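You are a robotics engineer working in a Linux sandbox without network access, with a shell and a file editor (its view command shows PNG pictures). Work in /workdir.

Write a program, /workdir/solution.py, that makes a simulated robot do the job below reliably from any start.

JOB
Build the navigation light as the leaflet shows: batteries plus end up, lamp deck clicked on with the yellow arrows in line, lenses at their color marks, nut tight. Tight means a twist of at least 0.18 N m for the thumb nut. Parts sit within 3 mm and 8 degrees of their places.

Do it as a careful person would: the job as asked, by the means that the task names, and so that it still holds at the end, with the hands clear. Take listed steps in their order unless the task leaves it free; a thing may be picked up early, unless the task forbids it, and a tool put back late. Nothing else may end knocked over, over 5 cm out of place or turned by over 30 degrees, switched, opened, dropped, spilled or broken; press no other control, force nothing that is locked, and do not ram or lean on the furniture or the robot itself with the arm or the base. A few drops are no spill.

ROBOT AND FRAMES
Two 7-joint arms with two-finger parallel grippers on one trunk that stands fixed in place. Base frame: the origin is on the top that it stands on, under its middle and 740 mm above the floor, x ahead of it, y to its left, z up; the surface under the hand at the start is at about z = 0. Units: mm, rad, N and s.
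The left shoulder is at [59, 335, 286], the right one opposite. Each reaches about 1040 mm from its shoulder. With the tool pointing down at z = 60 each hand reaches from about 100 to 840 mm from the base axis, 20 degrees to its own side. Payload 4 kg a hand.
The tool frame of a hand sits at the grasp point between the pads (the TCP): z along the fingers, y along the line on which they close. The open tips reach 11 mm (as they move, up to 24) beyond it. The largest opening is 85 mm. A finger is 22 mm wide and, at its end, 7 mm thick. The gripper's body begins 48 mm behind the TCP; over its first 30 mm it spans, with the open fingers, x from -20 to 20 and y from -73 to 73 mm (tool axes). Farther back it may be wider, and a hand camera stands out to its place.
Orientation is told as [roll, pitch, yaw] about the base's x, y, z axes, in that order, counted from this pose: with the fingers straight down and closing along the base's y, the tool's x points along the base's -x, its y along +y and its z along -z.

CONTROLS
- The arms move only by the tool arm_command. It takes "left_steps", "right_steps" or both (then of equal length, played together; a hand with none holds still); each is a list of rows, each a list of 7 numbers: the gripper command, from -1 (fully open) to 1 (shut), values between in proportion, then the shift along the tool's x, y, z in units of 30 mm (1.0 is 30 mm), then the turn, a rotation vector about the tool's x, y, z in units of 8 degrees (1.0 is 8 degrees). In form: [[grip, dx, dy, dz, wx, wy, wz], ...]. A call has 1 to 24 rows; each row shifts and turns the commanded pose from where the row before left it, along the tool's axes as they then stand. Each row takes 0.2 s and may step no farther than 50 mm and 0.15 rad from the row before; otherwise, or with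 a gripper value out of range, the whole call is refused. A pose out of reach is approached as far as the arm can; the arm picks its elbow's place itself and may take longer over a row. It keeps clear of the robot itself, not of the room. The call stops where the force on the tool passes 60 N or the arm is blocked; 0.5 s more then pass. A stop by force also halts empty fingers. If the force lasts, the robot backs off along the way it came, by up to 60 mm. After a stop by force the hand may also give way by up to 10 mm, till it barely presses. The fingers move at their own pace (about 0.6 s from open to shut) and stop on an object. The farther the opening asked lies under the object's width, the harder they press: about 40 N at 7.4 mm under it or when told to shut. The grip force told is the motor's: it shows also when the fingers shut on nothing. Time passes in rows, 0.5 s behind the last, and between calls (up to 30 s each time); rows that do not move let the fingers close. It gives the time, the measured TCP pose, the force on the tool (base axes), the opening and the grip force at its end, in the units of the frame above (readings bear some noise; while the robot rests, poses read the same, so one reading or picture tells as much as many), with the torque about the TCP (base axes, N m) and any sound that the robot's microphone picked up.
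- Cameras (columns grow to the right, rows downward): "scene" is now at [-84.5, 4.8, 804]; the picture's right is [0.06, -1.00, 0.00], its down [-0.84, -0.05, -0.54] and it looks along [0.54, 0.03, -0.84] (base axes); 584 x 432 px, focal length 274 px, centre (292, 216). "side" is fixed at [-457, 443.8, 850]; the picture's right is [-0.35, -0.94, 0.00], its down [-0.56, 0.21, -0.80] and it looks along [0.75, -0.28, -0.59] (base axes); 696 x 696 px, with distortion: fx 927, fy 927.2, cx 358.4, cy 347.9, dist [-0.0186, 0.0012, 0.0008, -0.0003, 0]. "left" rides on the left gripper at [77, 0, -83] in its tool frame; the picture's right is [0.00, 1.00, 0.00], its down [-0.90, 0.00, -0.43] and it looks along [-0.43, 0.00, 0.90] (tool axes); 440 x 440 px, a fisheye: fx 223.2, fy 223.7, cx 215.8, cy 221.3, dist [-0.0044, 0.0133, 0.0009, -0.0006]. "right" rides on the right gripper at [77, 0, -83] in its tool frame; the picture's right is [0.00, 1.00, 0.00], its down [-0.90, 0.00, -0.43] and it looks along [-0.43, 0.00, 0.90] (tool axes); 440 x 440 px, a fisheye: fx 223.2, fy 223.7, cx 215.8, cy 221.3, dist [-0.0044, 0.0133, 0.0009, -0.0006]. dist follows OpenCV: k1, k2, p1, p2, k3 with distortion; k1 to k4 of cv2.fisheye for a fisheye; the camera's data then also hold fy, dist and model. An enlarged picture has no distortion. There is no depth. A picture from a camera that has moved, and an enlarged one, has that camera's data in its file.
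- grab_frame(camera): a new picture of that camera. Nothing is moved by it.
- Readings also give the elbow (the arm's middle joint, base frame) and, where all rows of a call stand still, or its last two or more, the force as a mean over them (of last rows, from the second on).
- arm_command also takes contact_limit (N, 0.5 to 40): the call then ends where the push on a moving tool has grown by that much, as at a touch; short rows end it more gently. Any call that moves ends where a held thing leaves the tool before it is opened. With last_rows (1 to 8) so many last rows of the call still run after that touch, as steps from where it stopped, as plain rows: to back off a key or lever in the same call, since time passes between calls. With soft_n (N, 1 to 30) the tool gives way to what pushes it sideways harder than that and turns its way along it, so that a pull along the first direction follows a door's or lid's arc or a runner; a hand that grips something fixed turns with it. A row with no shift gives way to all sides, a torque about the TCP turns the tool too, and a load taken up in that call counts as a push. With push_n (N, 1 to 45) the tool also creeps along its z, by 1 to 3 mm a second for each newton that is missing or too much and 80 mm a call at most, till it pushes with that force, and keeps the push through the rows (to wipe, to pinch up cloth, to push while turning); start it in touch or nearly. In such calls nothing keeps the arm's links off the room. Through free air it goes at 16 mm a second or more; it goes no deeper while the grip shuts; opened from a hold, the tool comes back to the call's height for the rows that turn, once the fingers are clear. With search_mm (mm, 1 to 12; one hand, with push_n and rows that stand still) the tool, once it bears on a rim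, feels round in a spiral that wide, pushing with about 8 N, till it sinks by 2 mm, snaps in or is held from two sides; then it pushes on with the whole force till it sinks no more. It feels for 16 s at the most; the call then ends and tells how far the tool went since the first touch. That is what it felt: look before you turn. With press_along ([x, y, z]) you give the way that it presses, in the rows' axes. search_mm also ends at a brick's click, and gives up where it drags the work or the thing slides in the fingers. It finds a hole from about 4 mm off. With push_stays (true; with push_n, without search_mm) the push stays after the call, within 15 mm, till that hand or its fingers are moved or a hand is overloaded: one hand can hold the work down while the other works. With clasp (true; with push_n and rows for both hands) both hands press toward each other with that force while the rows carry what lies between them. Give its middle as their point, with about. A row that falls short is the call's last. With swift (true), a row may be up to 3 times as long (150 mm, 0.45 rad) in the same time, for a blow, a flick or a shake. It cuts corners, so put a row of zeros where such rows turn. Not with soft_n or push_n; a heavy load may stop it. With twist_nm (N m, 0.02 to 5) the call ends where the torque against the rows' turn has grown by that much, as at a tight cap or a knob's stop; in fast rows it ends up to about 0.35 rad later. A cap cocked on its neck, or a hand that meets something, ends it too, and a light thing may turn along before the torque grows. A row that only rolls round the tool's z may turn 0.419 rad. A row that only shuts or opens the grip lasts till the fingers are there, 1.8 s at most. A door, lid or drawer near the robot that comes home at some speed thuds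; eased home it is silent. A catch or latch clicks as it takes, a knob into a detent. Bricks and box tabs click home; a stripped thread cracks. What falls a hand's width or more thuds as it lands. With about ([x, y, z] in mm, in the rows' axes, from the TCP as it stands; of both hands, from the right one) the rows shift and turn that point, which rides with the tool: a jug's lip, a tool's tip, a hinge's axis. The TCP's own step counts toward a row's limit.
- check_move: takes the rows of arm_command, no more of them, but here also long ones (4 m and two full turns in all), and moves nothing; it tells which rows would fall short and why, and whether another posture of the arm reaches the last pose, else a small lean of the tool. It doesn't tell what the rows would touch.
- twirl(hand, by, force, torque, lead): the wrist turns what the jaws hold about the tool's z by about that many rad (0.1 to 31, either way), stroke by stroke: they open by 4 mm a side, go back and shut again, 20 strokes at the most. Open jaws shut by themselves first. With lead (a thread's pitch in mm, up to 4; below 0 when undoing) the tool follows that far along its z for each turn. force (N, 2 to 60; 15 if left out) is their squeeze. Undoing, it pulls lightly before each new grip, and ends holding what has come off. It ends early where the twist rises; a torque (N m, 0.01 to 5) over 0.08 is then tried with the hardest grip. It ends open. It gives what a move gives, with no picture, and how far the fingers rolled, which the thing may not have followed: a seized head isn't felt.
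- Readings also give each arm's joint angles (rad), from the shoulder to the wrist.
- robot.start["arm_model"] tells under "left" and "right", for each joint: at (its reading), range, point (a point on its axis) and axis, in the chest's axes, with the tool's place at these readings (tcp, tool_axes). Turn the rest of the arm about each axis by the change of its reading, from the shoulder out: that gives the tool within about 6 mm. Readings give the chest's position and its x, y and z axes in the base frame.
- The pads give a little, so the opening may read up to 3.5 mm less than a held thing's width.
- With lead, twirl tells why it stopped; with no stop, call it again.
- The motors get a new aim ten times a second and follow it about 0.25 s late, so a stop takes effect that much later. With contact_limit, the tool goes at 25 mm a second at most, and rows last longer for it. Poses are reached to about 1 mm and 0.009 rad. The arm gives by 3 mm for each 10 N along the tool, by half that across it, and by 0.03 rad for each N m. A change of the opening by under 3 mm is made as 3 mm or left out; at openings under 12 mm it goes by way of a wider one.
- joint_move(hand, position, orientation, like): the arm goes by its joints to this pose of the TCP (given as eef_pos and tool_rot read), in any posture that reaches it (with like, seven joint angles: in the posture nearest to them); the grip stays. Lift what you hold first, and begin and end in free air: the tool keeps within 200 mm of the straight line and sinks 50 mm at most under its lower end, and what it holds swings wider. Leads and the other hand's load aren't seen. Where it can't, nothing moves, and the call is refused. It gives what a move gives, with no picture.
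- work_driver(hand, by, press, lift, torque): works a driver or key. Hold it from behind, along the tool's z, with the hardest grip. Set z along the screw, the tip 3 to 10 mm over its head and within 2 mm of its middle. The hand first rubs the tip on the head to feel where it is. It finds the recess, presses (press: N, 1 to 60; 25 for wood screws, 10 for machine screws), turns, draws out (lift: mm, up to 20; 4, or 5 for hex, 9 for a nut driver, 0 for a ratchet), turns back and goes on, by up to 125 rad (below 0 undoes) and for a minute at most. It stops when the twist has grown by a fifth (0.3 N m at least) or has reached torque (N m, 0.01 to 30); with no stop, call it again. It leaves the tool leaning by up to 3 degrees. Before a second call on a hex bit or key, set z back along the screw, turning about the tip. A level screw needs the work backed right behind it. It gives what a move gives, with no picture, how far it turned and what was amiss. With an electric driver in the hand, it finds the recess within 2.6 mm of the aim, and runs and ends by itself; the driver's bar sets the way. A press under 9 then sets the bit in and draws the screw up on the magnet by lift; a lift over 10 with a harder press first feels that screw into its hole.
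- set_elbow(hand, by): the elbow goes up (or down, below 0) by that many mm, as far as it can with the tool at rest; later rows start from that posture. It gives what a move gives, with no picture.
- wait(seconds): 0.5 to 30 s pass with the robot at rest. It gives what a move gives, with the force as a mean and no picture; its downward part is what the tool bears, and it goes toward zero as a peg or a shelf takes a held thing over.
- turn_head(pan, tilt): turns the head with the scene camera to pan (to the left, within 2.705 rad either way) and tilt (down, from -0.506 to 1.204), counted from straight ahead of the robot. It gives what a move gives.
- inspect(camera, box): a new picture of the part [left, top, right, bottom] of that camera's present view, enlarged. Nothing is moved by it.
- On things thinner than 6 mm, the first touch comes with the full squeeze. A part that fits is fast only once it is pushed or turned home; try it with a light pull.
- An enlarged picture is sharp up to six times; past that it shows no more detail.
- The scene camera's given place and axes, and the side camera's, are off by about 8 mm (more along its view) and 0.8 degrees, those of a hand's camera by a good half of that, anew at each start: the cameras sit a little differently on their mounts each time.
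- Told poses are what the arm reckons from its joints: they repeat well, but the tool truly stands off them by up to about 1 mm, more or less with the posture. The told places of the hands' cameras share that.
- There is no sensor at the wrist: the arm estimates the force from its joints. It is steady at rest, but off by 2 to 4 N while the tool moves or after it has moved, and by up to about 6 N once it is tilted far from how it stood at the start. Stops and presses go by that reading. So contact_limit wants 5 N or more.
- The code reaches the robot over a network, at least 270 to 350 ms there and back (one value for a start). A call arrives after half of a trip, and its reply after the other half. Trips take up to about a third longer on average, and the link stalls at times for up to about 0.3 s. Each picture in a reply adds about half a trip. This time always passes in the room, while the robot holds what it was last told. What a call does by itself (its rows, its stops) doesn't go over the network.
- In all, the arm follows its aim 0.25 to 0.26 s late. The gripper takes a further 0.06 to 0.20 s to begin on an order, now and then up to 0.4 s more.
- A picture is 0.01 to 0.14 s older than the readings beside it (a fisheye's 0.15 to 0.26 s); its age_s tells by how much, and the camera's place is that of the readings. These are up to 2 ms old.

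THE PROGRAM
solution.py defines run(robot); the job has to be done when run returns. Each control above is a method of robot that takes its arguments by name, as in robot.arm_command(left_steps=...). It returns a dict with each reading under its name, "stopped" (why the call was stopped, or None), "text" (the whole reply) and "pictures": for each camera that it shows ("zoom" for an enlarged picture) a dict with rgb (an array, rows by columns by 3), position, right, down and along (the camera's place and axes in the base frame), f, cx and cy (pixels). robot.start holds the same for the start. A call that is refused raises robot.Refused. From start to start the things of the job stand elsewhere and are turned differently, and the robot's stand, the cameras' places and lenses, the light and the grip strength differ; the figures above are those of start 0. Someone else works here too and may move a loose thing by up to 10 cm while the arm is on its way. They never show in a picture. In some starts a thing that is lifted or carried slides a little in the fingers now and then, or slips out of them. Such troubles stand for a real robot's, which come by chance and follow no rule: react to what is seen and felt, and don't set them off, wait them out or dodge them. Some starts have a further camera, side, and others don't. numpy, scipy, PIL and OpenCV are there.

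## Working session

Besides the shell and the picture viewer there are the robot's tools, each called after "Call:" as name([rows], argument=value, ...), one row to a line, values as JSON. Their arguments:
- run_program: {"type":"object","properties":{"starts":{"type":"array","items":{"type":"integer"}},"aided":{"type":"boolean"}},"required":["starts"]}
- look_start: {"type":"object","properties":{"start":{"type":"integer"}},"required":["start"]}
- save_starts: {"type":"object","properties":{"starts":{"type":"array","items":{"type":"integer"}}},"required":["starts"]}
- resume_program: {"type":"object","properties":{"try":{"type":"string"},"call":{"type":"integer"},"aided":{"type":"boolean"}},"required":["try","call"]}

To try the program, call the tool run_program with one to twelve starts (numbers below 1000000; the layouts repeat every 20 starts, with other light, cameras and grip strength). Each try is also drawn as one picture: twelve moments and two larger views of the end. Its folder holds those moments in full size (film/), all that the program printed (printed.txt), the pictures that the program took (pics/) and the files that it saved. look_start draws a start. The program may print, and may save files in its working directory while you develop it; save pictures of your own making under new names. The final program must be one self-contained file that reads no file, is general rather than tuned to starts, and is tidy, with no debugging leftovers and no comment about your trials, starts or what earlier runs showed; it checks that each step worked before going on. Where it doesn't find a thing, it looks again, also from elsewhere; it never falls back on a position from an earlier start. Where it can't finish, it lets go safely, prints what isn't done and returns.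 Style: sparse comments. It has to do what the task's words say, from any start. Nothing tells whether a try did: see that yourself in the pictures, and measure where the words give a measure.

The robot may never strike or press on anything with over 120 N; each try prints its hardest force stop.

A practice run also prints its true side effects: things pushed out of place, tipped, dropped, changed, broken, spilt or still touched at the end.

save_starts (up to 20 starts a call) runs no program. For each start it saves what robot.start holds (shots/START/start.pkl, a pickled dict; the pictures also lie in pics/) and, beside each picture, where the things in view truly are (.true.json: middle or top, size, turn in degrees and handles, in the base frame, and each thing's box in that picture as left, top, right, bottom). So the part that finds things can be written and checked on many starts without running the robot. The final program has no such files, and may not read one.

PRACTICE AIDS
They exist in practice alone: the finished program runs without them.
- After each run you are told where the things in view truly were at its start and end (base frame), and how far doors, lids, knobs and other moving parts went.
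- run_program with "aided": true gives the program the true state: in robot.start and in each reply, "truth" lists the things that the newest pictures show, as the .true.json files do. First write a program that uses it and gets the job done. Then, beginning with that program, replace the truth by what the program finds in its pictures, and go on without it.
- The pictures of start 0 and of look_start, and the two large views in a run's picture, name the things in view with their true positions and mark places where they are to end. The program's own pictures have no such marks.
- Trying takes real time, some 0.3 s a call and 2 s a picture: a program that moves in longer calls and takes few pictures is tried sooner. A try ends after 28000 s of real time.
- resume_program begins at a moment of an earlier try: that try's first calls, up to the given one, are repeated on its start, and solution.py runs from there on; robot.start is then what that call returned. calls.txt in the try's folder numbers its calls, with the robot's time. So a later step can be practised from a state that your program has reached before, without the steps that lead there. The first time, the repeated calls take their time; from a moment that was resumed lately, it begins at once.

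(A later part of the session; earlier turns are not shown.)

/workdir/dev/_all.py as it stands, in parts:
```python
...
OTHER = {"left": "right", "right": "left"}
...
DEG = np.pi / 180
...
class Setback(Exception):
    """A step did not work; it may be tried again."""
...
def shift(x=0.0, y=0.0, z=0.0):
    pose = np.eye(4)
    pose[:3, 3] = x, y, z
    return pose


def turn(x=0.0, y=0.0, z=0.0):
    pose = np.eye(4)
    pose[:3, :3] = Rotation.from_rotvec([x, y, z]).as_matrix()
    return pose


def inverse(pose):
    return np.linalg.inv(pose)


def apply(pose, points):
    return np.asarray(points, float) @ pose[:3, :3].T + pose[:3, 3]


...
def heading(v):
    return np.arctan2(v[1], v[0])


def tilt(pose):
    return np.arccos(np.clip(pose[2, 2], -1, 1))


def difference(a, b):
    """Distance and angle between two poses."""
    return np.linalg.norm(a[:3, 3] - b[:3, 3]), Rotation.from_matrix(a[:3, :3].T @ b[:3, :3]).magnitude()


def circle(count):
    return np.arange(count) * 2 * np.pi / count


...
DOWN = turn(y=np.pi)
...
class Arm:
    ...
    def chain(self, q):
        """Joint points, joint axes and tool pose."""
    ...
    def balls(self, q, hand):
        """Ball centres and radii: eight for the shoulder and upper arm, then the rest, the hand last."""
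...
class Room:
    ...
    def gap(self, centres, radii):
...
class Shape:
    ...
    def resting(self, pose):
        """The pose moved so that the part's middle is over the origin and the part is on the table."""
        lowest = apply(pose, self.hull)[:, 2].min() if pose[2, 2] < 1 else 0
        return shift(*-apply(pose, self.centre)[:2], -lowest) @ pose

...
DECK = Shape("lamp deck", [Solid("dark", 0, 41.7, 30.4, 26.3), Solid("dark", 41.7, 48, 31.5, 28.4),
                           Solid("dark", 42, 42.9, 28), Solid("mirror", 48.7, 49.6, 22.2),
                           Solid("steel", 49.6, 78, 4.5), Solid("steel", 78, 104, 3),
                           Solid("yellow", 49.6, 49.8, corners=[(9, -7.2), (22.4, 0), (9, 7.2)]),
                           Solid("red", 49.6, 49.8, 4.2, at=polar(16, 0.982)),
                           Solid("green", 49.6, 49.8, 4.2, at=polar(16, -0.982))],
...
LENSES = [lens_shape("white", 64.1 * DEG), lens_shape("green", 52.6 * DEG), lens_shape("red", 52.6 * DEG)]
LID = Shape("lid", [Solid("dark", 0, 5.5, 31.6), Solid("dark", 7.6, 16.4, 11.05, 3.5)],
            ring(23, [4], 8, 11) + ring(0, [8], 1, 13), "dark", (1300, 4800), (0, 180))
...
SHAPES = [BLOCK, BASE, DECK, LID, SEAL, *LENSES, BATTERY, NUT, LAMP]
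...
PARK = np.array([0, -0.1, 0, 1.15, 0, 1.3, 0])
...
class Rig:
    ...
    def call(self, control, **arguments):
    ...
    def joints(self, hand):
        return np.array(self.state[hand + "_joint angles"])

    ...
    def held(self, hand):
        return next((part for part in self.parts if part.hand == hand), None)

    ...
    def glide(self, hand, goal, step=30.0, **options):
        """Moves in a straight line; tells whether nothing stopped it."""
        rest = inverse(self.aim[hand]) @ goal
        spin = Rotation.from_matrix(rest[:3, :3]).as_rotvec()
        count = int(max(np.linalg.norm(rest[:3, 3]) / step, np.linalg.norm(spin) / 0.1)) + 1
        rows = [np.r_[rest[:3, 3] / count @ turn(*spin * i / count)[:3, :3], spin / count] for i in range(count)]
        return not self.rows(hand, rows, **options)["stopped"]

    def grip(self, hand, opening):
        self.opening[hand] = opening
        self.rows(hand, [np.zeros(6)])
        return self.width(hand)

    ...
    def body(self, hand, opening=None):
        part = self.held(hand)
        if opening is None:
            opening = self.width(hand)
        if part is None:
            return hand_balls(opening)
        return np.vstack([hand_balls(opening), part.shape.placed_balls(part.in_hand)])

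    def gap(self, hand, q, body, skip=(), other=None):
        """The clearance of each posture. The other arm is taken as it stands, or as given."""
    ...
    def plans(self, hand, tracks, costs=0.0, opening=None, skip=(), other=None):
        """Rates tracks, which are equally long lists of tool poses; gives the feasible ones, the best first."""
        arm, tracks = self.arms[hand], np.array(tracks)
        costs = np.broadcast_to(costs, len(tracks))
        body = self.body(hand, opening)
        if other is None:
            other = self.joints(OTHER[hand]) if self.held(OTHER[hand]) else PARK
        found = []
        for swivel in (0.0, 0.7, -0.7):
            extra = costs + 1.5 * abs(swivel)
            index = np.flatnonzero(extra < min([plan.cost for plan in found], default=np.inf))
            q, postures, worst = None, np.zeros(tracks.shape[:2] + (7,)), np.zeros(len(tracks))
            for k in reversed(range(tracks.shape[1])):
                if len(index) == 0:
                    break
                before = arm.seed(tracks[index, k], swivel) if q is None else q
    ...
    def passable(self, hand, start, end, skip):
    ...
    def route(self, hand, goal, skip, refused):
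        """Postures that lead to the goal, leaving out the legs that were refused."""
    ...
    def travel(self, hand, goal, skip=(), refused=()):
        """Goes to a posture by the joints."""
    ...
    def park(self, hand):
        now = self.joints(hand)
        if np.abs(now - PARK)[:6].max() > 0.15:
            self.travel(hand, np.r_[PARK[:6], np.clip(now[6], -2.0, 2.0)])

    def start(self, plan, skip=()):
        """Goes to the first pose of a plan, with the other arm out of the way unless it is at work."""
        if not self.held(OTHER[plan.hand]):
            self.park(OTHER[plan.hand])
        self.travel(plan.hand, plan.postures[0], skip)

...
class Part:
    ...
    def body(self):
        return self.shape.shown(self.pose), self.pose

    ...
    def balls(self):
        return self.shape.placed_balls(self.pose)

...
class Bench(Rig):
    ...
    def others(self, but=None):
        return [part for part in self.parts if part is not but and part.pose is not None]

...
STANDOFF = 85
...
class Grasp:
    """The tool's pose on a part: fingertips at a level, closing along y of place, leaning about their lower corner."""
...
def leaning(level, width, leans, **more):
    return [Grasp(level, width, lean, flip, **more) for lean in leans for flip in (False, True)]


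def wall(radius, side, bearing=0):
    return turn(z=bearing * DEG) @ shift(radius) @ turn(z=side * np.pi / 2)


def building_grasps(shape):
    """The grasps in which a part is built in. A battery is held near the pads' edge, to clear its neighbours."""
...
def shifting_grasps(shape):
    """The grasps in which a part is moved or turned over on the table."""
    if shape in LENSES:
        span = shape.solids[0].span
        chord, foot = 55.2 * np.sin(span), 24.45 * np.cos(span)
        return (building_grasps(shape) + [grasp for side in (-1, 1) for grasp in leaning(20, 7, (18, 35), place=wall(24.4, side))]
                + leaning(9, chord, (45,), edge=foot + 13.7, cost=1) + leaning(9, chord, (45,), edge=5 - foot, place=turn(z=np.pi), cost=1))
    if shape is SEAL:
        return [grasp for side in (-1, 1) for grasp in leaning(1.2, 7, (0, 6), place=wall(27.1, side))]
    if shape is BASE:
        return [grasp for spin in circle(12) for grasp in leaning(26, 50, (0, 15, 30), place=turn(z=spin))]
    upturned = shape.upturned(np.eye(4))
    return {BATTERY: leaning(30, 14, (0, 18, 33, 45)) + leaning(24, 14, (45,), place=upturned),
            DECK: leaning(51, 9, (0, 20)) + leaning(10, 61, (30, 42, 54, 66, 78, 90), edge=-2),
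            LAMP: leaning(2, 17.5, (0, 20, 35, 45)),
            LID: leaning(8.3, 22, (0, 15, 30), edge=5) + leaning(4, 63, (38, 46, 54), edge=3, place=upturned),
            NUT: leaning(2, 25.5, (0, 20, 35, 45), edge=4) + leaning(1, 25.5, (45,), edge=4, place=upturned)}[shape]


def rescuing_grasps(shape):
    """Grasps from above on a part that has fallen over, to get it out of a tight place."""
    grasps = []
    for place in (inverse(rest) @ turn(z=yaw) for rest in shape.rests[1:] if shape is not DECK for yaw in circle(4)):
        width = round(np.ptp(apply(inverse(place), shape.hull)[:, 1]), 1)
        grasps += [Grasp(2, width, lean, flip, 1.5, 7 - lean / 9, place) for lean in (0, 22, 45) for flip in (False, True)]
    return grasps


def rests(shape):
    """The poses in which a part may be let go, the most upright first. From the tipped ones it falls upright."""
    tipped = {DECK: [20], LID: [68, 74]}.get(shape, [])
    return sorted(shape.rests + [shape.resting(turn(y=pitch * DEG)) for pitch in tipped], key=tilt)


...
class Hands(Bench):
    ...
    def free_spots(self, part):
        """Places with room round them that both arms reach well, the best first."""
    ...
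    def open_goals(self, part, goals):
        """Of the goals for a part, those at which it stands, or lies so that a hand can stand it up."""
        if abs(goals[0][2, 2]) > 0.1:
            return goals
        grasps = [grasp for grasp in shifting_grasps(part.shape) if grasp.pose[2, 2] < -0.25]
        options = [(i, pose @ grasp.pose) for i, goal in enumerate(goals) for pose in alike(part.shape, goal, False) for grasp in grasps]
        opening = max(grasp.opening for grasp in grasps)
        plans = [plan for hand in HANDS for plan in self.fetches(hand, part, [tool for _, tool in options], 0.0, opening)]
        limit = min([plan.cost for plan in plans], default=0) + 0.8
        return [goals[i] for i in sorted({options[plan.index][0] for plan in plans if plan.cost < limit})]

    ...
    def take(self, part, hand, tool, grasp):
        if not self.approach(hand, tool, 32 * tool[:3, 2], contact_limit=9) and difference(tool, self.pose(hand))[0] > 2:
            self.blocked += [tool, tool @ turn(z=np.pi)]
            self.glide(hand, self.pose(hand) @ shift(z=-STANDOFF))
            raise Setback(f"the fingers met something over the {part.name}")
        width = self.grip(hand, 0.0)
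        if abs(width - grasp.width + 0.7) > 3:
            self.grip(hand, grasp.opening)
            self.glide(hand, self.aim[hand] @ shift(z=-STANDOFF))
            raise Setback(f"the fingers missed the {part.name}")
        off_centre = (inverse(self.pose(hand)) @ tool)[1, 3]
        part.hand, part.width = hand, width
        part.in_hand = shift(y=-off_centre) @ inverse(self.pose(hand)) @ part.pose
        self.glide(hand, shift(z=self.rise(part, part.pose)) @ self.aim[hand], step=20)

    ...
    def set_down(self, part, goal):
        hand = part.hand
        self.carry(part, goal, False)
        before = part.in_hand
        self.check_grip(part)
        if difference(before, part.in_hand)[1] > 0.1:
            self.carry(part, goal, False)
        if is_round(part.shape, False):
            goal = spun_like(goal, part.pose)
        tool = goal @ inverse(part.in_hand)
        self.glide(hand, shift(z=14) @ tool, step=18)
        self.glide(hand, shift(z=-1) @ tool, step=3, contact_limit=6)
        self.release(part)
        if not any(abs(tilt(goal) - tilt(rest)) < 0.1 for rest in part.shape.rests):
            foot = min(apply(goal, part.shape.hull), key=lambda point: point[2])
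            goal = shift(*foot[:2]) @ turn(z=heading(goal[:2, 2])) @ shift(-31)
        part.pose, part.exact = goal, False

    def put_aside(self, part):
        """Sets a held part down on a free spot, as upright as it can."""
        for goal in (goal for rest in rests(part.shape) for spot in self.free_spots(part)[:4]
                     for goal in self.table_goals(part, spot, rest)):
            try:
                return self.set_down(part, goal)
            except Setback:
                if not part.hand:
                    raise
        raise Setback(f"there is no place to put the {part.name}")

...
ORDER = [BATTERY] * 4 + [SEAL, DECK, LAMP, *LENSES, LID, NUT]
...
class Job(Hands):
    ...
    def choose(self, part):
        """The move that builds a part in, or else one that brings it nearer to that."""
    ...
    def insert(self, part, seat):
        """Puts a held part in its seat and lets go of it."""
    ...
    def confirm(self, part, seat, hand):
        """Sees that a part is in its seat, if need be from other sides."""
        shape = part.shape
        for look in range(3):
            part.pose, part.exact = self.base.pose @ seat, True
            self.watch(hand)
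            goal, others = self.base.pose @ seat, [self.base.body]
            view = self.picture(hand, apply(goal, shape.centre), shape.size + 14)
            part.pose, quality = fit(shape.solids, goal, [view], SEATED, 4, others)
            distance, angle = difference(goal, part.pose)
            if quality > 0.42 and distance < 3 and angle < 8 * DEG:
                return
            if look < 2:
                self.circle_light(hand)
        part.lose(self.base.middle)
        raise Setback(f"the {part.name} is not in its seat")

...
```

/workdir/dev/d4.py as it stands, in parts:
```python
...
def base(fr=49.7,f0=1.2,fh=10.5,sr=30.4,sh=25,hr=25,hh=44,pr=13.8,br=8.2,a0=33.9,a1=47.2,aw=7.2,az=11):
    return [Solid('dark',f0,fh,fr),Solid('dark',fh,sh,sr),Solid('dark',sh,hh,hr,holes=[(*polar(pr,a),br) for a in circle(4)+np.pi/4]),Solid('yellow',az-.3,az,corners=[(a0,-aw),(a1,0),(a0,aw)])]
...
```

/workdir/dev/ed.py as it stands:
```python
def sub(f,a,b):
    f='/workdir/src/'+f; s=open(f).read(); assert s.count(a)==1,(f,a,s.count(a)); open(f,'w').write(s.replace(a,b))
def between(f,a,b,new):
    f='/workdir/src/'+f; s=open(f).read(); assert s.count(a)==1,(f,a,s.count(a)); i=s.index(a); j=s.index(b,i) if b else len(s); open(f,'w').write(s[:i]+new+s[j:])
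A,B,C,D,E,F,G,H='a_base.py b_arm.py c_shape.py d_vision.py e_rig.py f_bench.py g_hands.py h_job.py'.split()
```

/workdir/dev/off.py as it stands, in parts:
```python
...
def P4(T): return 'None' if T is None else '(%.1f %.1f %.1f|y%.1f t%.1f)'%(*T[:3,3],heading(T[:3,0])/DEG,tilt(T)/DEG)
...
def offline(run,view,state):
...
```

```bash
cd /workdir; sed -n '259,315p' runs/044_start128/log.txt | cut -c1-230; grep -B3 -A2 REFUSED runs/044_start114/log.txt | cut -c1-250 | head -70
```

```text
DROP battery [ 307.23 -101.24  114.7 ] 87.76809422122857
SETBACK the battery slipped (test)
search battery [ 307.23 -101.24  114.7 ]
  #223 [480.7] joint r  p[268.6, -78.7, 250.2] r[0.002, -0.002, -0.524] F[0.8, 0.0, 0.9] Tz-0.02 w0.0/34.8  
   seen battery 0.70 (305.4 -94.6 6.9|y77.4 t90.0) was None
   measure battery 0.95 (305.4 -94.6 6.9|y-83.6 t90.0) was (305.4 -94.6 6.9|y77.4 t90.0) 
pick battery right False cost 1.71 tool (304.9 -69.6 23.2|y1.3 t0.0) goal (297.5 -81.7 6.9|y60.0 t90.0)
  #226 [489.8] joint r  p[304.6, -69.7, 108.3] r[-0.004, 0.002, 0.019] F[0.8, 1.9, 2.2] Tz0.21 w0.0/34.6  
  #227 [491.4] arm_c r  p[304.6, -69.6, 108.6] r[-0.002, 0.002, 0.019] F[0.8, 1.9, 2.1] Tz0.21 w68.5/0.0  
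   measure battery 0.93 (304.5 -94.5 6.9|y-88.0 t90.0) was (305.4 -94.6 6.9|y-83.6 t90.0) 
  #229 [493.6] arm_c r  p[304.4, -69.3, 55.0] r[0.005, 0.003, 0.021] F[0.9, 1.0, 1.6] Tz0.12 w68.5/0.0  
  #230 [495.9] arm_c r {'contact_limit': 9} p[304.3, -69.2, 22.6] r[0.005, 0.003, 0.021] F[0.8, -0.5, 1.4] Tz0.2 w68.5/0.1  
  #231 [497.6] arm_c r  p[304.5, -70.1, 24.0] r[0.0, 0.0, 0.016] F[0.6, -1.7, 3.4] Tz0.11 w0.0/31.9  
  #232 [499.3] arm_c r  p[304.4, -68.8, 23.0] r[0.005, 0.0, 0.023] F[-1.2, 2.7, 1.6] Tz0.06 w68.0/0.1  
  #233 [500.9] arm_c r  p[304.6, -69.1, 108.1] r[0.007, 0.0, 0.023] F[0.2, 1.7, 3.0] Tz0.05 w68.0/0.2  
SETBACK the fingers missed the battery
pick battery right False cost 1.58 tool (304.1 -69.5 23.2|y1.1 t0.0) goal (297.5 -81.7 6.9|y60.0 t90.0)
  #234 [506.4] arm_c r  p[304.6, -69.0, 108.1] r[0.005, 0.0, 0.023] F[0.2, 1.6, 2.9] Tz0.05 w68.0/0.0  
   measure battery 0.00 (304.9 -94.4 6.9|y-89.6 t90.0) was (304.5 -94.5 6.9|y-88.8 t90.0) 
search battery [304.07 -69.5    6.94]
  #236 [517.5] joint r  p[348.9, -69.6, 250.1] r[0.0, 0.0, -3.142] F[-1.1, 1.1, 0.6] Tz0.1 w68.0/0.0  
   seen battery 0.67 (277.2 -7.5 6.9|y-53.5 t90.0) was None
   measure battery 0.85 (277.3 -7.1 6.9|y-60.4 t90.0) was (277.2 -7.5 6.9|y-53.5 t90.0) 
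pick battery right False cost 5.70 tool (275.8 -4.4 23.5|y119.2 t45.0) goal (427.5 -111.7 6.9|y120.0 t90.0)
  #239 [525.6] joint r  p[305.5, -56.9, 83.3] r[0.0, -0.782, 2.081] F[0.4, -0.1, 2.5] Tz0.17 w68.0/0.1  
  #240 [527.1] arm_c r  p[305.5, -56.7, 83.4] r[0.0, -0.782, 2.082] F[0.4, -0.1, 2.6] Tz0.16 w32.0/0.0  
   measure battery 0.29 (276.3 -5.4 6.9|y-60.5 t90.0) was (277.3 -7.1 6.9|y-60.4 t90.0) 
search battery [265.07  14.75   6.94]
  #242 [532.0] joint r  p[310.4, 15.2, 250.6] r[-0.003, 0.002, 3.138] F[0.5, -0.7, 1.6] Tz0.06 w32.0/0.0  
   seen battery 0.49 (276.7 -7.5 6.9|y125.9 t90.0) was None
   measure battery 0.74 (277.1 -7.0 6.9|y-61.5 t90.0) was (276.7 -7.5 6.9|y125.9 t90.0) 
pick battery right False cost 5.69 tool (275.6 -4.3 23.5|y119.2 t45.0) goal (427.5 -111.7 6.9|y120.0 t90.0)
  #245 [540.3] joint r  p[305.6, -56.9, 83.4] r[-0.002, -0.784, 2.078] F[-0.1, 0.8, 4.1] Tz0.11 w32.0/0.1  
  #246 [541.4] arm_c r  p[305.5, -56.7, 83.3] r[-0.001, -0.784, 2.08] F[-0.1, 0.8, 4.2] Tz0.11 w32.0/0.0  
   measure battery 0.28 (277.0 -6.6 6.9|y-61.1 t90.0) was (277.1 -7.0 6.9|y-61.5 t90.0) 
  #248 [543.7] arm_c r  p[285.9, -23.2, 45.8] r[0.003, -0.786, 2.082] F[1.1, -1.1, 4.7] Tz0.19 w32.0/0.1  
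  #249 [546.0] arm_c r {'contact_limit': 9} p[275.2, -4.6, 24.4] r[0.0, -0.785, 2.082] F[1.5, -1.0, 4.5] Tz0.18 w32.0/0.3  
  #250 [547.7] arm_c r  p[274.6, -4.8, 24.9] r[0.0, -0.789, 2.084] F[1.8, -1.7, 7.4] Tz0.19 w14.0/42.5  
  #251 [549.5] arm_c r  p[274.8, -4.1, 95.6] r[-0.002, -0.787, 2.086] F[0.5, 1.8, 3.2] Tz0.17 w14.0/43.4  
  #252 [551.8] joint r  p[426.5, -109.2, 115.2] r[0.002, -0.785, 2.099] F[2.0, 0.2, 3.8] Tz0.21 w14.0/42.8  
   grip battery q0.21 [-0.7 0.5 -0.0|-0.0 0.1 -0.0] 
   grip battery q0.26 [-0.1 0.1 -0.3|0.0 2.3 1.0] 
   grip battery q0.05 [-1.2 -0.0 -1.4|-0.0 -27.2 -0.2] 
   grip battery q0.14 [-2.1 0.2 -0.9|0.1 -8.1 0.5] 
   grip battery q0.27 [0.0 0.1 -0.4|0.0 2.4 0.9] 
   grip battery q0.31 [1.3 0.3 0.9|-0.0 9.7 0.5] 
   grip battery q0.52 [2.4 0.2 0.6|0.4 15.5 -2.0] 
   grip battery q0.09 [0.9 -0.1 6.6|-0.6 -21.1 -2.7] 
   grip battery q0.26 [-2.7 0.1 3.8|0.1 1.1 0.9] 
   grip battery q0.25 [-2.9 0.1 4.2|0.0 1.3 0.9] 
   grip battery q0.33 [-0.6 0.3 5.8|-0.1 12.5 0.5] 
   grip battery q0.41 [-0.5 0.4 6.0|0.2 14.5 -1.3] 
SETBACK the battery cannot be brought to its place
  #254 [554.0] arm_c r  p[425.9, -108.8, 125.4] r[0.0, -0.784, 2.101] F[0.8, 0.0, 1.0] Tz0.01 w14.0/42.6  
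GAVE UP there is no place to put the battery
  #255 [560.1] arm_c r {'contact_limit': 6} p[425.2, -107.9, 35.6] r[0.002, -0.785, 2.1] F[0.4, -0.2, 4.4] Tz0.22 w14.0/42.9  
  #256 [561.4] arm_c r  p[425.1, -107.8, 35.9] r[0.0, -0.785, 2.101] F[0.4, -0.2, 4.7] Tz0.22 w21.5/0.1  
  #151 [335.2] arm_c l {'contact_limit': 9} p[275.6, -192.2, 24.7] r[0.004, 0.787, 2.609] F[-1.8, 1.3, 3.9] Tz-0.23 w32.0/0.1  
  #152 [336.7] arm_c l  p[276.8, -192.2, 25.2] r[0.002, 0.791, 2.61] F[-1.6, 1.8, 5.1] Tz-0.27 w14.0/43.2  
  #153 [338.5] arm_c l  p[275.7, -191.9, 108.5] r[0.004, 0.787, 2.61] F[-0.4, 0.1, -0.7] Tz-0.25 w14.0/42.8  
REFUSED joint_move it found no way there; nothing moved
  #154 [340.8] joint l  p[275.5, -191.8, 168.5] r[0.003, 0.789, 2.609] F[-0.5, 0.8, 0.4] Tz-0.26 w14.0/43.0  
REFUSED joint_move it found no way there; nothing moved
  #155 [342.9] joint l  p[275.9, -191.5, 229.2] r[0.003, 0.789, 2.609] F[-0.2, 0.6, 0.0] Tz-0.25 w14.0/42.4  
REFUSED joint_move it found no way there; nothing moved
  #156 [345.1] joint l  p[275.6, -191.8, 289.2] r[0.003, 0.787, 2.61] F[-0.2, 1.6, 0.0] Tz-0.25 w14.0/43.1  
REFUSED joint_move it found no way there; nothing moved
  #157 [347.1] joint l  p[276.3, -191.0, 349.9] r[0.005, 0.791, 2.614] F[-0.9, 1.0, -0.1] Tz-0.4 w14.0/43.0  
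REFUSED joint_move it found no way there; nothing moved
SETBACK joint_move was refused: it found no way there; nothing moved
REFUSED joint_move it found no way there; nothing moved
  #158 [349.8] joint l  p[346.2, -191.1, 410.4] r[0.01, 0.792, 2.618] F[-1.7, 0.5, 0.1] Tz-0.16 w14.0/42.5  
REFUSED joint_move it found no way there; nothing moved
  #159 [356.3] joint l  p[463.3, -191.2, 302.6] r[-0.974, -0.033, 1.065] F[-0.8, 1.1, 1.6] Tz-0.43 w14.0/42.6  
REFUSED joint_move it found no way there; nothing moved
  #160 [360.0] joint l  p[473.2, -183.7, 220.0] r[-0.721, -0.616, 0.414] F[-0.5, 1.1, 1.1] Tz-0.39 w14.0/42.0  
  #161 [361.9] joint l  p[325.4, -153.3, 137.4] r[-0.003, -0.784, -0.696] F[-0.2, 0.1, 2.2] Tz-0.22 w14.0/43.0  
--
  #222 [493.4] arm_c l {'contact_limit': 9} p[311.9, -164.3, 24.6] r[-0.003, 0.787, -3.14] F[-2.3, 1.9, 4.0] Tz-0.35 w32.4/0.0  
  #223 [494.6] arm_c l  p[312.4, -164.5, 25.3] r[0.0, 0.78, -3.138] F[-1.6, 1.5, 5.1] Tz-0.29 w14.0/43.0  
  #224 [496.5] arm_c l  p[312.7, -164.5, 108.5] r[0.0, 0.776, -3.139] F[1.0, 1.5, 0.4] Tz-0.47 w14.0/43.3  
REFUSED joint_move it found no way there; nothing moved
  #225 [499.1] joint l  p[313.5, -163.9, 248.7] r[0.0, 0.775, -3.14] F[0.1, 1.4, 0.5] Tz-0.41 w14.0/42.9  
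REFUSED joint_move it found no way there; nothing moved
  #226 [501.4] joint l  p[312.8, -163.3, 388.2] r[0.004, 0.772, -3.14] F[1.4, 1.0, 0.4] Tz-0.4 w14.0/42.6  
REFUSED joint_move it found no way there; nothing moved
  #227 [503.5] joint l  p[312.5, -92.9, 528.3] r[0.0, 0.768, -3.138] F[1.4, 0.0, 1.4] Tz-0.42 w14.0/42.6  
REFUSED joint_move it found no way there; nothing moved
  #228 [509.6] joint l  p[499.5, -179.6, 429.2] r[-1.248, 0.052, 1.365] F[0.1, 1.8, 2.8] Tz-0.62 w14.0/43.0  
REFUSED joint_move it found no way there; nothing moved
SETBACK joint_move was refused: it found no way there; nothing moved
REFUSED joint_move it found no way there; nothing moved
  #229 [513.6] joint l  p[505.2, -205.5, 294.3] r[-0.976, -0.684, 0.683] F[-0.8, 1.7, 2.3] Tz-0.4 w14.0/43.2  
  #230 [516.0] joint l  p[326.0, -153.2, 137.4] r[-0.009, -0.787, -0.691] F[0.3, 0.1, 1.4] Tz-0.32 w14.0/43.1  
--
  #476 [1061.5] arm_c l {'contact_limit': 9} p[416.5, -51.6, 29.6] r[0.0, -0.785, -0.195] F[-0.8, 0.8, 1.7] Tz-0.33 w67.5/0.0  
  #477 [1063.5] arm_c l  p[416.1, -51.5, 29.6] r[0.002, -0.786, -0.198] F[-0.7, 0.9, 1.6] Tz-0.34 w49.5/43.2  
  #478 [1065.0] arm_c l  p[415.2, -51.8, 101.2] r[0.002, -0.786, -0.198] F[1.5, 1.2, 0.5] Tz-0.51 w49.5/42.6  
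REFUSED joint_move it found no way there; nothing moved
REFUSED joint_move it found no way there; nothing moved
  #479 [1072.9] joint l  p[399.8, -43.2, 224.9] r[-0.899, 0.073, 1.744] F[1.7, 0.8, 0.2] Tz-0.39 w49.5/43.1  
  #480 [1076.2] joint l  p[350.0, -26.8, 205.1] r[-0.515, 0.489, 2.623] F[0.9, 1.8, 1.0] Tz-0.33 w0.0/24.7 STOP:stopped (left hand): the held thing left the tool; the commanded pose is now the measured one heard: thud | stopped (left hand): the held 
```

```bash
cd /workdir; grep -h REFUSED runs/*/log.txt | sort | uniq -c; grep -c REFUSED runs/*/log.txt | grep -v ':0'
cd dev; python - <<'X'
from ed import *
between(E,'    def travel(self, hand, goal, skip=(), refused=()):','    def park(self, hand):','''    def travel(self, hand, goal, refused=()):
        """Goes to a posture by the joints. A long leg that is refused is taken in halves, a short one is got round."""
        stops = self.route(hand, goal, refused)
        while stops:
            pose = self.arms[hand].chain(stops[0][None])[2][0]
            angles = Rotation.from_matrix((pose @ DOWN)[:3, :3]).as_euler("xyz")
            try:
                reply = self.call("joint_move", hand=hand, position=pose[:3, 3].tolist(), orientation=angles.tolist(),
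                                  like=stops[0].tolist())
            except Refusal:
                if np.abs(stops[0] - self.joints(hand)).max() > 0.8 and len(stops) < 8:
                    stops.insert(0, (stops[0] + self.joints(hand)) / 2)
                    continue
                if len(refused) == 4:
                    raise
                return self.travel(hand, goal, (*refused, np.r_[self.joints(hand), stops[0]]))
            stops.pop(0)
            self.aim[hand] = self.pose(hand)
            if reply["stopped"] or difference(pose, self.pose(hand))[0] > 10:
                raise Setback(f"the {hand} arm was stopped on its way")

''')
X
grep -n "skip" ../src/*.py; grep -n "self.start(" ../src/*.py
```

```text
     41 REFUSED joint_move it found no way there; nothing moved
runs/033_start48/log.txt:2
runs/040_start55/log.txt:2
runs/044_start114/log.txt:16
runs/044_start123/log.txt:3
runs/044_start125/log.txt:1
runs/044_start127/log.txt:13
runs/044_start129/log.txt:4
../src/e_rig.py:102:    def gap(self, hand, q, body, skip=(), other=None):
../src/e_rig.py:115:        things = [part.balls for part in self.parts if part.pose is not None and not part.hand and part not in skip]
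../src/e_rig.py:121:    def plans(self, hand, tracks, costs=0.0, opening=None, skip=(), other=None):
../src/e_rig.py:142:                gap = np.concatenate([self.gap(hand, q[i:i + 64], body, skip, other) for i in range(0, len(q), 64)] or [[]])
../src/e_rig.py:152:    def passable(self, hand, start, end, skip):
../src/e_rig.py:162:        gap = self.gap(hand, q, self.body(hand), skip)
../src/e_rig.py:166:    def route(self, hand, goal, skip, refused):
../src/e_rig.py:169:            return all(np.abs(np.r_[a, b] - leg).max() > 0.2 for leg in refused) and self.passable(hand, a, b, skip)
../src/e_rig.py:183:        nodes = np.vstack([start, goal, stops[self.gap(hand, stops, self.body(hand), skip) > 8]])
../src/e_rig.py:232:    def start(self, plan, skip=()):
../src/e_rig.py:236:        self.travel(plan.hand, plan.postures[0], skip)
../src/g_hands.py:122:    def reachable(self, hand, tools, track, costs, opening, skip):
../src/g_hands.py:127:        plans = self.plans(hand, [track(tools[i]) for i in usable], costs, opening, skip)
../src/f_bench.py:129:                self.start(plan)
../src/f_bench.py:194:            self.start(plans[0])
../src/g_hands.py:248:        self.start(plan)
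../src/g_hands.py:272:                self.start(move.pick)
../src/g_hands.py:358:        self.start(plans[0])
../src/h_job.py:85:            self.start(plan)
../src/h_job.py:162:            self.start(plan)
```

```bash
cd /workdir/dev; python - <<'X'
from ed import *
sub(E,'        stops = self.route(hand, goal, refused)\n','        stops, halved = self.route(hand, goal, refused), 0\n')
sub(E,'''> 0.8 and len(stops) < 8:
                    stops.insert(0, (stops[0] + self.joints(hand)) / 2)
''','''> 0.8 and halved < 6:
                    stops.insert(0, (stops[0] + self.joints(hand)) / 2)
                    halved += 1
''')
sub(E,'def passable(self, hand, start, end, skip):','def passable(self, hand, start, end):')
sub(E,'gap = self.gap(hand, q, self.body(hand), skip)','gap = self.gap(hand, q, self.body(hand))')
sub(E,'def route(self, hand, goal, skip, refused):','def route(self, hand, goal, refused):')
sub(E,'self.passable(hand, a, b, skip)','self.passable(hand, a, b)')
sub(E,'self.gap(hand, stops, self.body(hand), skip) > 8','self.gap(hand, stops, self.body(hand)) > 8')
sub(E,'def start(self, plan, skip=()):','def start(self, plan):')
sub(E,'self.travel(plan.hand, plan.postures[0], skip)','self.travel(plan.hand, plan.postures[0])')
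sub(E,'def plans(self, hand, tracks, costs=0.0, opening=None, skip=(), other=None):','def plans(self, hand, tracks, costs=0.0, opening=None, skip=()):')
sub(E,'''        if other is None:
            other = self.joints(OTHER[hand]) if self.held(OTHER[hand]) else PARK
''','''        other = self.joints(OTHER[hand]) if self.held(OTHER[hand]) else PARK
''')
# lens: arch-up
sub(G,'''        chord, foot = 55.2 * np.sin(span), 24.45 * np.cos(span)
        return (building_grasps(shape) + [grasp for side in (-1, 1) for grasp in leaning(20, 7, (18, 35), place=wall(24.4, side))]
                + leaning(9, chord, (45,), edge=foot + 13.7, cost=1) + leaning(9, chord, (45,), edge=5 - foot, place=turn(z=np.pi), cost=1))
''','''        by_wall = [grasp for side in (-1, 1) for grasp in leaning(20, 7, (18, 35), place=wall(24.4, side))]
        by_edges = leaning(9, 55.2 * np.sin(span), [45], edge=24.45 * np.cos(span) + 13.7, cost=1)
        by_ends = leaning(2, 35.8, [45], edge=2, place=inverse(shape.rests[2]) @ turn(z=np.pi / 2), cost=1)
        return building_grasps(shape) + by_wall + by_edges + by_ends
''')
sub(G,'''    """Grasps from above on a part that has fallen over, to get it out of a tight place."""
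    grasps = []
    for place in (inverse(rest) @ turn(z=yaw) for rest in shape.rests[1:] if shape is not DECK for yaw in circle(4)):
        width = round(np.ptp(apply(inverse(place), shape.hull)[:, 1]), 1)
        grasps += [Grasp(2, width, lean, flip, 1.5, 7 - lean / 9, place) for lean in (0, 22, 45) for flip in (False, True)]
    return grasps
''','''    """Grasps from above on a part that has fallen over, to get it out of a tight place."""
    grasps = []
    for place in (inverse(rest) @ turn(z=yaw) for rest in shape.rests[1:] if shape is not DECK for yaw in circle(4)):
        hull = apply(inverse(place), shape.hull)
        width = round(np.ptp(hull[:, 1]), 1)
        if hull[np.abs(hull[:, 1]) > width / 2 - 0.5, 2].max() > 4:
            grasps += [Grasp(2, width, lean, flip, 1.5, 7 - lean / 9, place) for lean in (0, 22, 45) for flip in (False, True)]
    return grasps
''')
sub(G,'''    """The poses in which a part may be let go, the most upright first. From the tipped ones it falls upright."""
    tipped = {DECK: [20], LID: [68, 74]}.get(shape, [])
    return sorted(shape.rests + [shape.resting(turn(y=pitch * DEG)) for pitch in tipped], key=tilt)
''','''    """The poses in which a part may be let go, the most upright first."""
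    if shape in LENSES:
        return shape.rests[:2] + [shape.resting(shape.rests[1] @ turn(z=roll * DEG)) for roll in (-85, 85)] + shape.rests[2:]
    tipped = {DECK: [20], LID: [68, 74]}.get(shape, [])
    return sorted(shape.rests + [shape.resting(turn(y=pitch * DEG)) for pitch in tipped], key=tilt)


def settled(shape, pose):
    """Where a part ends when it is let go. A tipped one falls upright; a lens on its edge rolls onto its back."""
    facing = turn(z=heading(pose[:2, 2]))
    if shape in LENSES and abs(pose[2, 1]) > 0.5:
        return shift(*apply(pose, shape.centre + (19, 0, 0))[:2]) @ facing @ shape.rests[1]
    if any(abs(tilt(pose) - tilt(rest)) < 0.1 for rest in shape.rests):
        return pose
    foot = min(apply(pose, shape.hull), key=lambda point: point[2])
    return shift(*foot[:2]) @ facing @ shift(-31)
''')
sub(G,'''        if not any(abs(tilt(goal) - tilt(rest)) < 0.1 for rest in part.shape.rests):
            foot = min(apply(goal, part.shape.hull), key=lambda point: point[2])
            goal = shift(*foot[:2]) @ turn(z=heading(goal[:2, 2])) @ shift(-31)
        part.pose, part.exact = goal, False
''','''        part.pose, part.exact = settled(part.shape, goal), False
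''')
sub(G,'''        grasps = [grasp for grasp in shifting_grasps(part.shape) if grasp.pose[2, 2] < -0.25]
        options = [(i, pose @ grasp.pose) for i, goal in enumerate(goals) for pose in alike(part.shape, goal, False) for grasp in grasps]
''','''        shape = part.shape
        grasps = [grasp for grasp in shifting_grasps(shape) if grasp.pose[2, 2] < -0.25 or shape in LENSES]
        options = [(i, pose @ grasp.pose) for i, goal in enumerate(goals)
                   for pose in alike(shape, settled(shape, goal), False) for grasp in grasps]
''')
sub(G,'''        """Sets a held part down on a free spot, as upright as it can."""
        for goal in (goal for rest in rests(part.shape) for spot in self.free_spots(part)[:4]
''','''        """Sets a held part down on a free spot, as upright as it can, or else as it hangs from the upright hand."""
        hanging = [shift(z=z) @ part.shape.resting(DOWN @ part.in_hand) for z in (1, 8)]
        for goal in (goal for rest in rests(part.shape) + hanging for spot in self.free_spots(part)[:4]
''')
sub(G,'''            self.grip(hand, grasp.opening)
            self.glide(hand, self.aim[hand] @ shift(z=-STANDOFF))
            raise Setback(f"the fingers missed the {part.name}")
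''','''            self.blocked += [tool, tool @ turn(z=np.pi)]
            self.grip(hand, grasp.opening)
            self.glide(hand, self.aim[hand] @ shift(z=-STANDOFF))
            raise Setback(f"the fingers missed the {part.name}")
''')
X
cat > q6.py <<'X'
from off import *
for s in SHAPES[1:]:
    print(s.name,sorted({(g.width) for g in rescuing_grasps(s)}),len(rescuing_grasps(s)))
import os
rng=np.random.default_rng(int(sys.argv[1]))
runs=sorted(os.path.basename(r) for r in glob.glob('/workdir/runs/04[23]_*') if '102' not in r and '114' not in r)
for it in range(14):
    run=rng.choice(runs); states=sorted(int(f[-7:-4]) for f in glob.glob(f'/workdir/runs/{run}/state_*.pkl'))[:12]
    k=rng.integers(7,10); views=sorted(int(os.path.basename(f)[1:4]) for f in glob.glob(f'/workdir/runs/{run}/v*.pkl'))
    job=offline(run,min(v for v in views if v>states[k]),states[k]); shape=ORDER[k]
    part=[p for p in job.parts if p.shape is shape][0]; start=part.middle
    while True:
        at=start+(job.base.middle-start)*rng.uniform(0,1)+rng.normal(0,40,3)
        pose=shift(*at[:2])@turn(z=rng.uniform(0,7))@shape.rests[2]
        hull=apply(pose,shape.hull); balls=np.vstack([o.balls for o in job.others(part)])
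        if (np.linalg.norm(hull[:,None]-balls[:,:3],axis=2)-balls[:,3]).min()>0 and job.room.gap(hull[None],0)[0]>5 and np.hypot(*at[:2])>110: break
    part.pose=pose; out=[P4(pose)]
    for n in range(6):
        t=time.time(); m=job.choose(part)
        if m is None: out.append('NONE'); break
        if m.building: out.append('OK'); break
        out.append(f'{m.hand[0]} w{m.grasp.width:.0f} up{m.goal[2,:3].round(1)} c{m.cost:.1f} {time.time()-t:.0f}s')
        part.pose=shift(*rng.normal(0,3,2))@settled(shape,m.goal)
    print(run,shape.name,*out,flush=True)
X
python q6.py 1
```

```text
base [] 0
lamp deck [] 0
lid [np.float64(63.2)] 24
seal ring [] 0
white lens [np.float64(35.8), np.float64(48.8)] 36
green lens [np.float64(35.8), np.float64(42.7)] 36
red lens [np.float64(35.8), np.float64(42.7)] 36
battery [np.float64(13.9), np.float64(50.0)] 24
thumb nut [np.float64(15.0), np.float64(25.6)] 48
lamp ring [np.float64(18.0), np.float64(19.2)] 24
042_start110 green lens (333.0 -90.8 -15.3|y-57.8 t90.0) r w44 up[0. 0. 1.] c3.9 0s OK
042_start110 red lens (355.4 58.4 -15.3|y33.3 t90.0) l w44 up[0. 0. 1.] c3.6 0s OK
042_start107 green lens (418.3 99.8 -15.3|y-109.9 t90.0) r w36 up[1. 0. 0.] c5.2 1s r w36 up[1. 0. 0.] c3.8 1s r w36 up[1. 0. 0.] c3.8 1s r w36 up[1. 0. 0.] c4.2 1s r w36 up[1. 0. 0.] c3.8 1s r w36 up[1. 0. 0.] c3.9 1s
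043_start113 green lens (254.5 54.9 -15.3|y60.4 t90.0) l w44 up[0. 0. 1.] c4.4 0s OK
043_start118 green lens (260.8 47.2 -15.3|y84.9 t90.0) NONE
043_start120 red lens (755.9 -102.1 -15.3|y127.0 t90.0) l w44 up[0. 0. 1.] c3.3 0s OK
043_start112 green lens (169.2 127.4 -15.3|y-106.1 t90.0) l w44 up[0. 0. 1.] c5.0 0s OK
042_start111 green lens (209.0 -56.1 -15.3|y103.0 t90.0) r w44 up[0. 0. 1.] c4.5 0s OK
043_start121 red lens (384.9 -150.3 -15.3|y-93.3 t90.0) l w44 up[0. 0. 1.] c3.5 0s OK
042_start110 red lens (206.3 -33.9 -15.3|y44.0 t90.0) l w44 up[0. 0. 1.] c4.2 0s OK
042_start104 white lens (200.7 149.4 -11.0|y-42.7 t90.0) l w36 up[1. 0. 0.] c4.1 1s r w50 up[0. 0. 1.] c3.6 0s OK
042_start108 green lens (104.5 28.9 -15.3|y-157.0 t90.0) r w44 up[0. 0. 1.] c3.6 0s OK
043_start120 red lens (652.4 3.0 -15.3|y118.4 t90.0) NONE
043_start115 red lens (301.7 -107.7 -15.3|y-81.8 t90.0) r w44 up[0. 0. 1.] c7.2 0s OK
```

```bash
cd /workdir/dev; python - <<'X'
from ed import *
sub(G,"by_edges = leaning(9, 55.2 * np.sin(span), [45], edge=24.45 * np.cos(span) + 13.7, cost=1)","by_edges = leaning(9, 55.2 * np.sin(span), [45], edge=5 - 24.45 * np.cos(span), place=turn(z=np.pi), cost=1)")
X
python q6.py 1; grep -B12 "fingers missed" ../runs/044_start127/log.txt | cut -c1-200 | head -40
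```

```text
base [] 0
lamp deck [] 0
lid [np.float64(63.2)] 24
seal ring [] 0
white lens [np.float64(35.8), np.float64(48.8)] 36
green lens [np.float64(35.8), np.float64(42.7)] 36
red lens [np.float64(35.8), np.float64(42.7)] 36
battery [np.float64(13.9), np.float64(50.0)] 24
thumb nut [np.float64(15.0), np.float64(25.6)] 48
lamp ring [np.float64(18.0), np.float64(19.2)] 24
042_start110 green lens (333.0 -90.8 -15.3|y-57.8 t90.0) l w36 up[-0.1  1.   0. ] c4.0 2s r w44 up[0. 0. 1.] c3.6 0s OK
042_start103 green lens (286.3 -29.2 -15.3|y-59.1 t90.0) l w36 up[-0.1  1.   0. ] c4.0 3s r w44 up[0. 0. 1.] c3.6 0s OK
042_start101 red lens (367.1 -70.9 -15.3|y46.5 t90.0) r w36 up[-0.1  1.   0. ] c3.8 2s l w44 up[0. 0. 1.] c3.5 0s OK
042_start109 white lens (360.3 268.2 -11.0|y-18.0 t90.0) l w36 up[-0.1  1.   0. ] c6.0 3s r w50 up[0. 0. 1.] c3.5 0s OK
043_start116 green lens (324.5 5.7 -15.3|y-44.3 t90.0) l w36 up[-0.1  1.   0. ] c5.3 2s l w44 up[0. 0. 1.] c3.6 0s OK
042_start105 red lens (136.6 -72.4 -15.3|y86.3 t90.0) l w36 up[1. 0. 0.] c4.5 4s r w36 up[-0.1  1.   0. ] c4.5 2s r w44 up[0. 0. 1.] c3.9 0s OK
043_start118 green lens (260.8 47.2 -15.3|y84.9 t90.0) NONE
043_start120 red lens (755.9 -102.1 -15.3|y127.0 t90.0) r w36 up[-0.1  1.   0. ] c4.7 3s l w44 up[0. 0. 1.] c3.5 0s OK
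043_start115 white lens (265.1 56.6 -11.0|y-69.1 t90.0) NONE
042_start111 green lens (209.0 -56.1 -15.3|y103.0 t90.0) l w36 up[-0.1  1.   0. ] c5.3 2s l w44 up[0. 0. 1.] c3.7 0s OK
043_start118 white lens (227.4 105.9 -11.0|y-124.8 t90.0) r w36 up[-0.1  1.   0. ] c4.7 3s l w50 up[0. 0. 1.] c3.6 0s OK
043_start113 green lens (163.6 59.5 -15.3|y125.6 t90.0) l w36 up[-0.1  1.   0. ] c4.1 2s r w44 up[0. 0. 1.] c3.6 0s OK
043_start116 red lens (375.7 54.7 -15.3|y30.9 t90.0) r w36 up[-0.1  1.   0. ] c6.0 3s l w44 up[0. 0. 1.] c3.6 0s OK
042_start106 red lens (261.9 165.9 -15.3|y27.0 t90.0) l w36 up[-0.1  1.   0. ] c3.8 2s r w44 up[0. 0. 1.] c3.6 0s OK
  #440 [935.9] joint r  p[262.1, 89.9, 249.3] r[-0.002, 0.005, 1.573] F[0.1, -0.7, 0.2] Tz0.04 w0.0/36.2  
   seen white lens 0.78 (281.6 121.2 -11.0|y96.4 t90.0) was None
   measure white lens 0.91 (282.1 121.0 -11.0|y90.4 t90.0) was (281.6 121.2 -11.0|y96.4 t90.0) 
pick white lens right False cost 4.35 tool (252.1 121.3 21.0|y179.4 t45.0) goal (218.3 -185.3 0.0|y-30.0 t0.0)
  #443 [942.0] joint r  p[192.0, 122.3, 81.2] r[0.002, 0.785, 3.135] F[0.7, -0.6, 0.6] Tz0.25 w0.0/35.6  
  #444 [943.7] arm_c r  p[192.2, 121.9, 80.9] r[0.0, 0.785, 3.133] F[0.3, -0.7, -0.3] Tz0.26 w68.0/0.0  
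   measure white lens 0.93 (282.9 121.5 -11.0|y146.5 t90.0) was (282.1 121.0 -11.0|y90.4 t90.0) 
  #446 [945.8] arm_c r  p[231.2, 121.5, 43.3] r[0.002, 0.785, 3.133] F[0.3, -1.6, 0.2] Tz0.22 w68.0/0.0  
  #447 [948.0] arm_c r {'contact_limit': 9} p[252.6, 121.6, 20.4] r[0.0, 0.785, 3.133] F[-0.1, -1.0, 0.0] Tz0.2 w68.0/0.0  
  #448 [950.5] arm_c r  p[255.3, 124.4, 41.2] r[-0.023, 0.811, 3.107] F[-1.4, -6.0, 41.5] Tz0.0 w0.0/14.5  
  #449 [953.1] arm_c r  p[255.5, 124.5, 41.6] r[-0.025, 0.811, 3.105] F[-0.7, -0.1, 0.3] Tz0.01 w68.0/0.1  
  #450 [954.6] arm_c r  p[192.7, 121.7, 80.3] r[-0.004, 0.783, 3.131] F[1.7, 0.7, -0.7] Tz-0.23 w68.0/0.0  
SETBACK the fingers missed the white lens
  #451 [957.0] arm_c r  p[191.9, 121.2, 175.7] r[-0.006, 0.783, 3.129] F[1.2, -0.1, -0.5] Tz-0.16 w68.0/0.1  
pick white lens right False cost 4.09 tool (252.9 121.7 21.0|y179.6 t45.0) goal (218.3 -185.3 0.0|y-30.0 t0.0)
  #452 [958.9] joint r  p[193.3, 121.9, 80.4] r[-0.002, 0.787, 3.131] F[0.8, -0.3, 1.1] Tz0.23 w68.0/0.1  
  #453 [959.9] arm_c r  p[193.2, 122.3, 81.1] r[-0.004, 0.785, 3.131] F[0.9, -0.3, 1.0] Tz0.21 w68.0/0.0  
   measure white lens 0.93 (285.9 124.7 -11.0|y162.2 t90.0) was (282.9 121.5 -11.0|y146.5 t90.0) 
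  #455 [962.2] arm_c r  p[232.5, 125.3, 43.7] r[-0.002, 0.785, 3.131] F[1.0, 1.0, 0.4] Tz0.16 w68.0/0.1  
  #456 [964.4] arm_c r {'contact_limit': 9} p[255.5, 124.9, 21.5] r[-0.004, 0.785, 3.131] F[0.5, 0.0, 0.1] Tz0.23 w68.0/0.1  
  #457 [966.3] arm_c r  p[258.3, 127.1, 41.6] r[-0.005, 0.805, 3.122] F[0.3, -0.2, 3.9] Tz-0.02 w0.0/34.9 STOP:stopped in row 1 (right hand): the held thing left the tool; the commanded pose is now th
  #458 [967.9] arm_c r  p[258.8, 126.1, 39.7] r[-0.005, 0.805, 3.121] F[1.1, -0.5, 0.3] Tz0.11 w68.0/0.1  
  #459 [969.3] arm_c r  p[197.3, 127.2, 100.3] r[-0.007, 0.804, 3.121] F[0.0, 0.3, -0.8] Tz-0.11 w68.0/0.1  
SETBACK the fingers missed the white lens
  #460 [971.5] arm_c r  p[197.8, 127.2, 175.5] r[-0.007, 0.804, 3.121] F[1.3, -0.1, -1.2] Tz-0.06 w68.0/0.1  
pick white lens right False cost 3.89 tool (255.9 125.0 21.0|y179.4 t45.0) goal (218.3 -185.3 0.0|y-30.0 t0.0)
  #461 [973.4] joint r  p[195.1, 125.8, 80.5] r[-0.004, 0.791, 3.124] F[1.2, -0.7, 0.5] Tz0.18 w68.0/0.0  
  #462 [974.4] arm_c r  p[195.1, 125.9, 80.9] r[-0.004, 0.789, 3.124] F[1.1, -0.6, 0.5] Tz0.17 w68.0/0.0  
   measure white lens 0.93 (287.4 127.0 -11.0|y166.3 t90.0) was (285.9 124.7 -11.0|y162.2 t90.0) 
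  #464 [976.7] arm_c r  p[235.3, 127.1, 43.6] r[0.0, 0.782, 3.134] F[0.1, 0.3, 0.1] Tz0.18 w68.0/0.1  
  #465 [979.0] arm_c r {'contact_limit': 9} p[257.3, 127.9, 20.5] r[-0.002, 0.782, 3.133] F[0.4, 0.0, 0.4] Tz0.21 w68.0/0.2  
  #466 [981.0] arm_c r  p[256.7, 130.6, 30.6] r[-0.005, 0.786, 3.133] F[-1.9, 0.1, 18.1] Tz-0.11 w41.2/44.2  
  #467 [983.6] arm_c r  p[256.7, 131.3, 35.7] r[-0.009, 0.793, 3.131] F[1.4, -1.2, -0.3] Tz0.2 w67.6/0.0  
  #468 [985.0] arm_c r  p[197.4, 128.0, 81.3] r[0.002, 0.784, 3.14] F[1.9, 0.2, 0.4] Tz0.02 w67.6/0.1  
SETBACK the fingers missed the white lens
  #469 [987.5] arm_c r  p[197.4, 128.3, 176.3] r[0.003, 0.782, 3.14] F[0.3, 0.2, -0.1] Tz-0.24 w67.6/0.0  
pick white lens right False cost 3.81 tool (257.4 127.3 21.0|y179.4 t45.0) goal (218.3 -185.3 0.0|y-30.0 t0.0)
  #470 [989.4] joint r  p[196.7, 127.6, 81.0] r[-0.004, 0.787, 3.131] F[1.2, 0.1, 0.4] Tz0.1 w67.6/0.0  
  #471 [990.4] arm_c r  p[196.8, 127.6, 81.4] r[-0.003, 0.785, 3.129] F[1.2, 0.1, 0.5] Tz0.1 w67.6/0.0  
   measure white lens 0.92 (288.4 131.1 -11.0|y168.7 t90.0) was (287.4 127.0 -11.0|y166.3 t90.0) 
```

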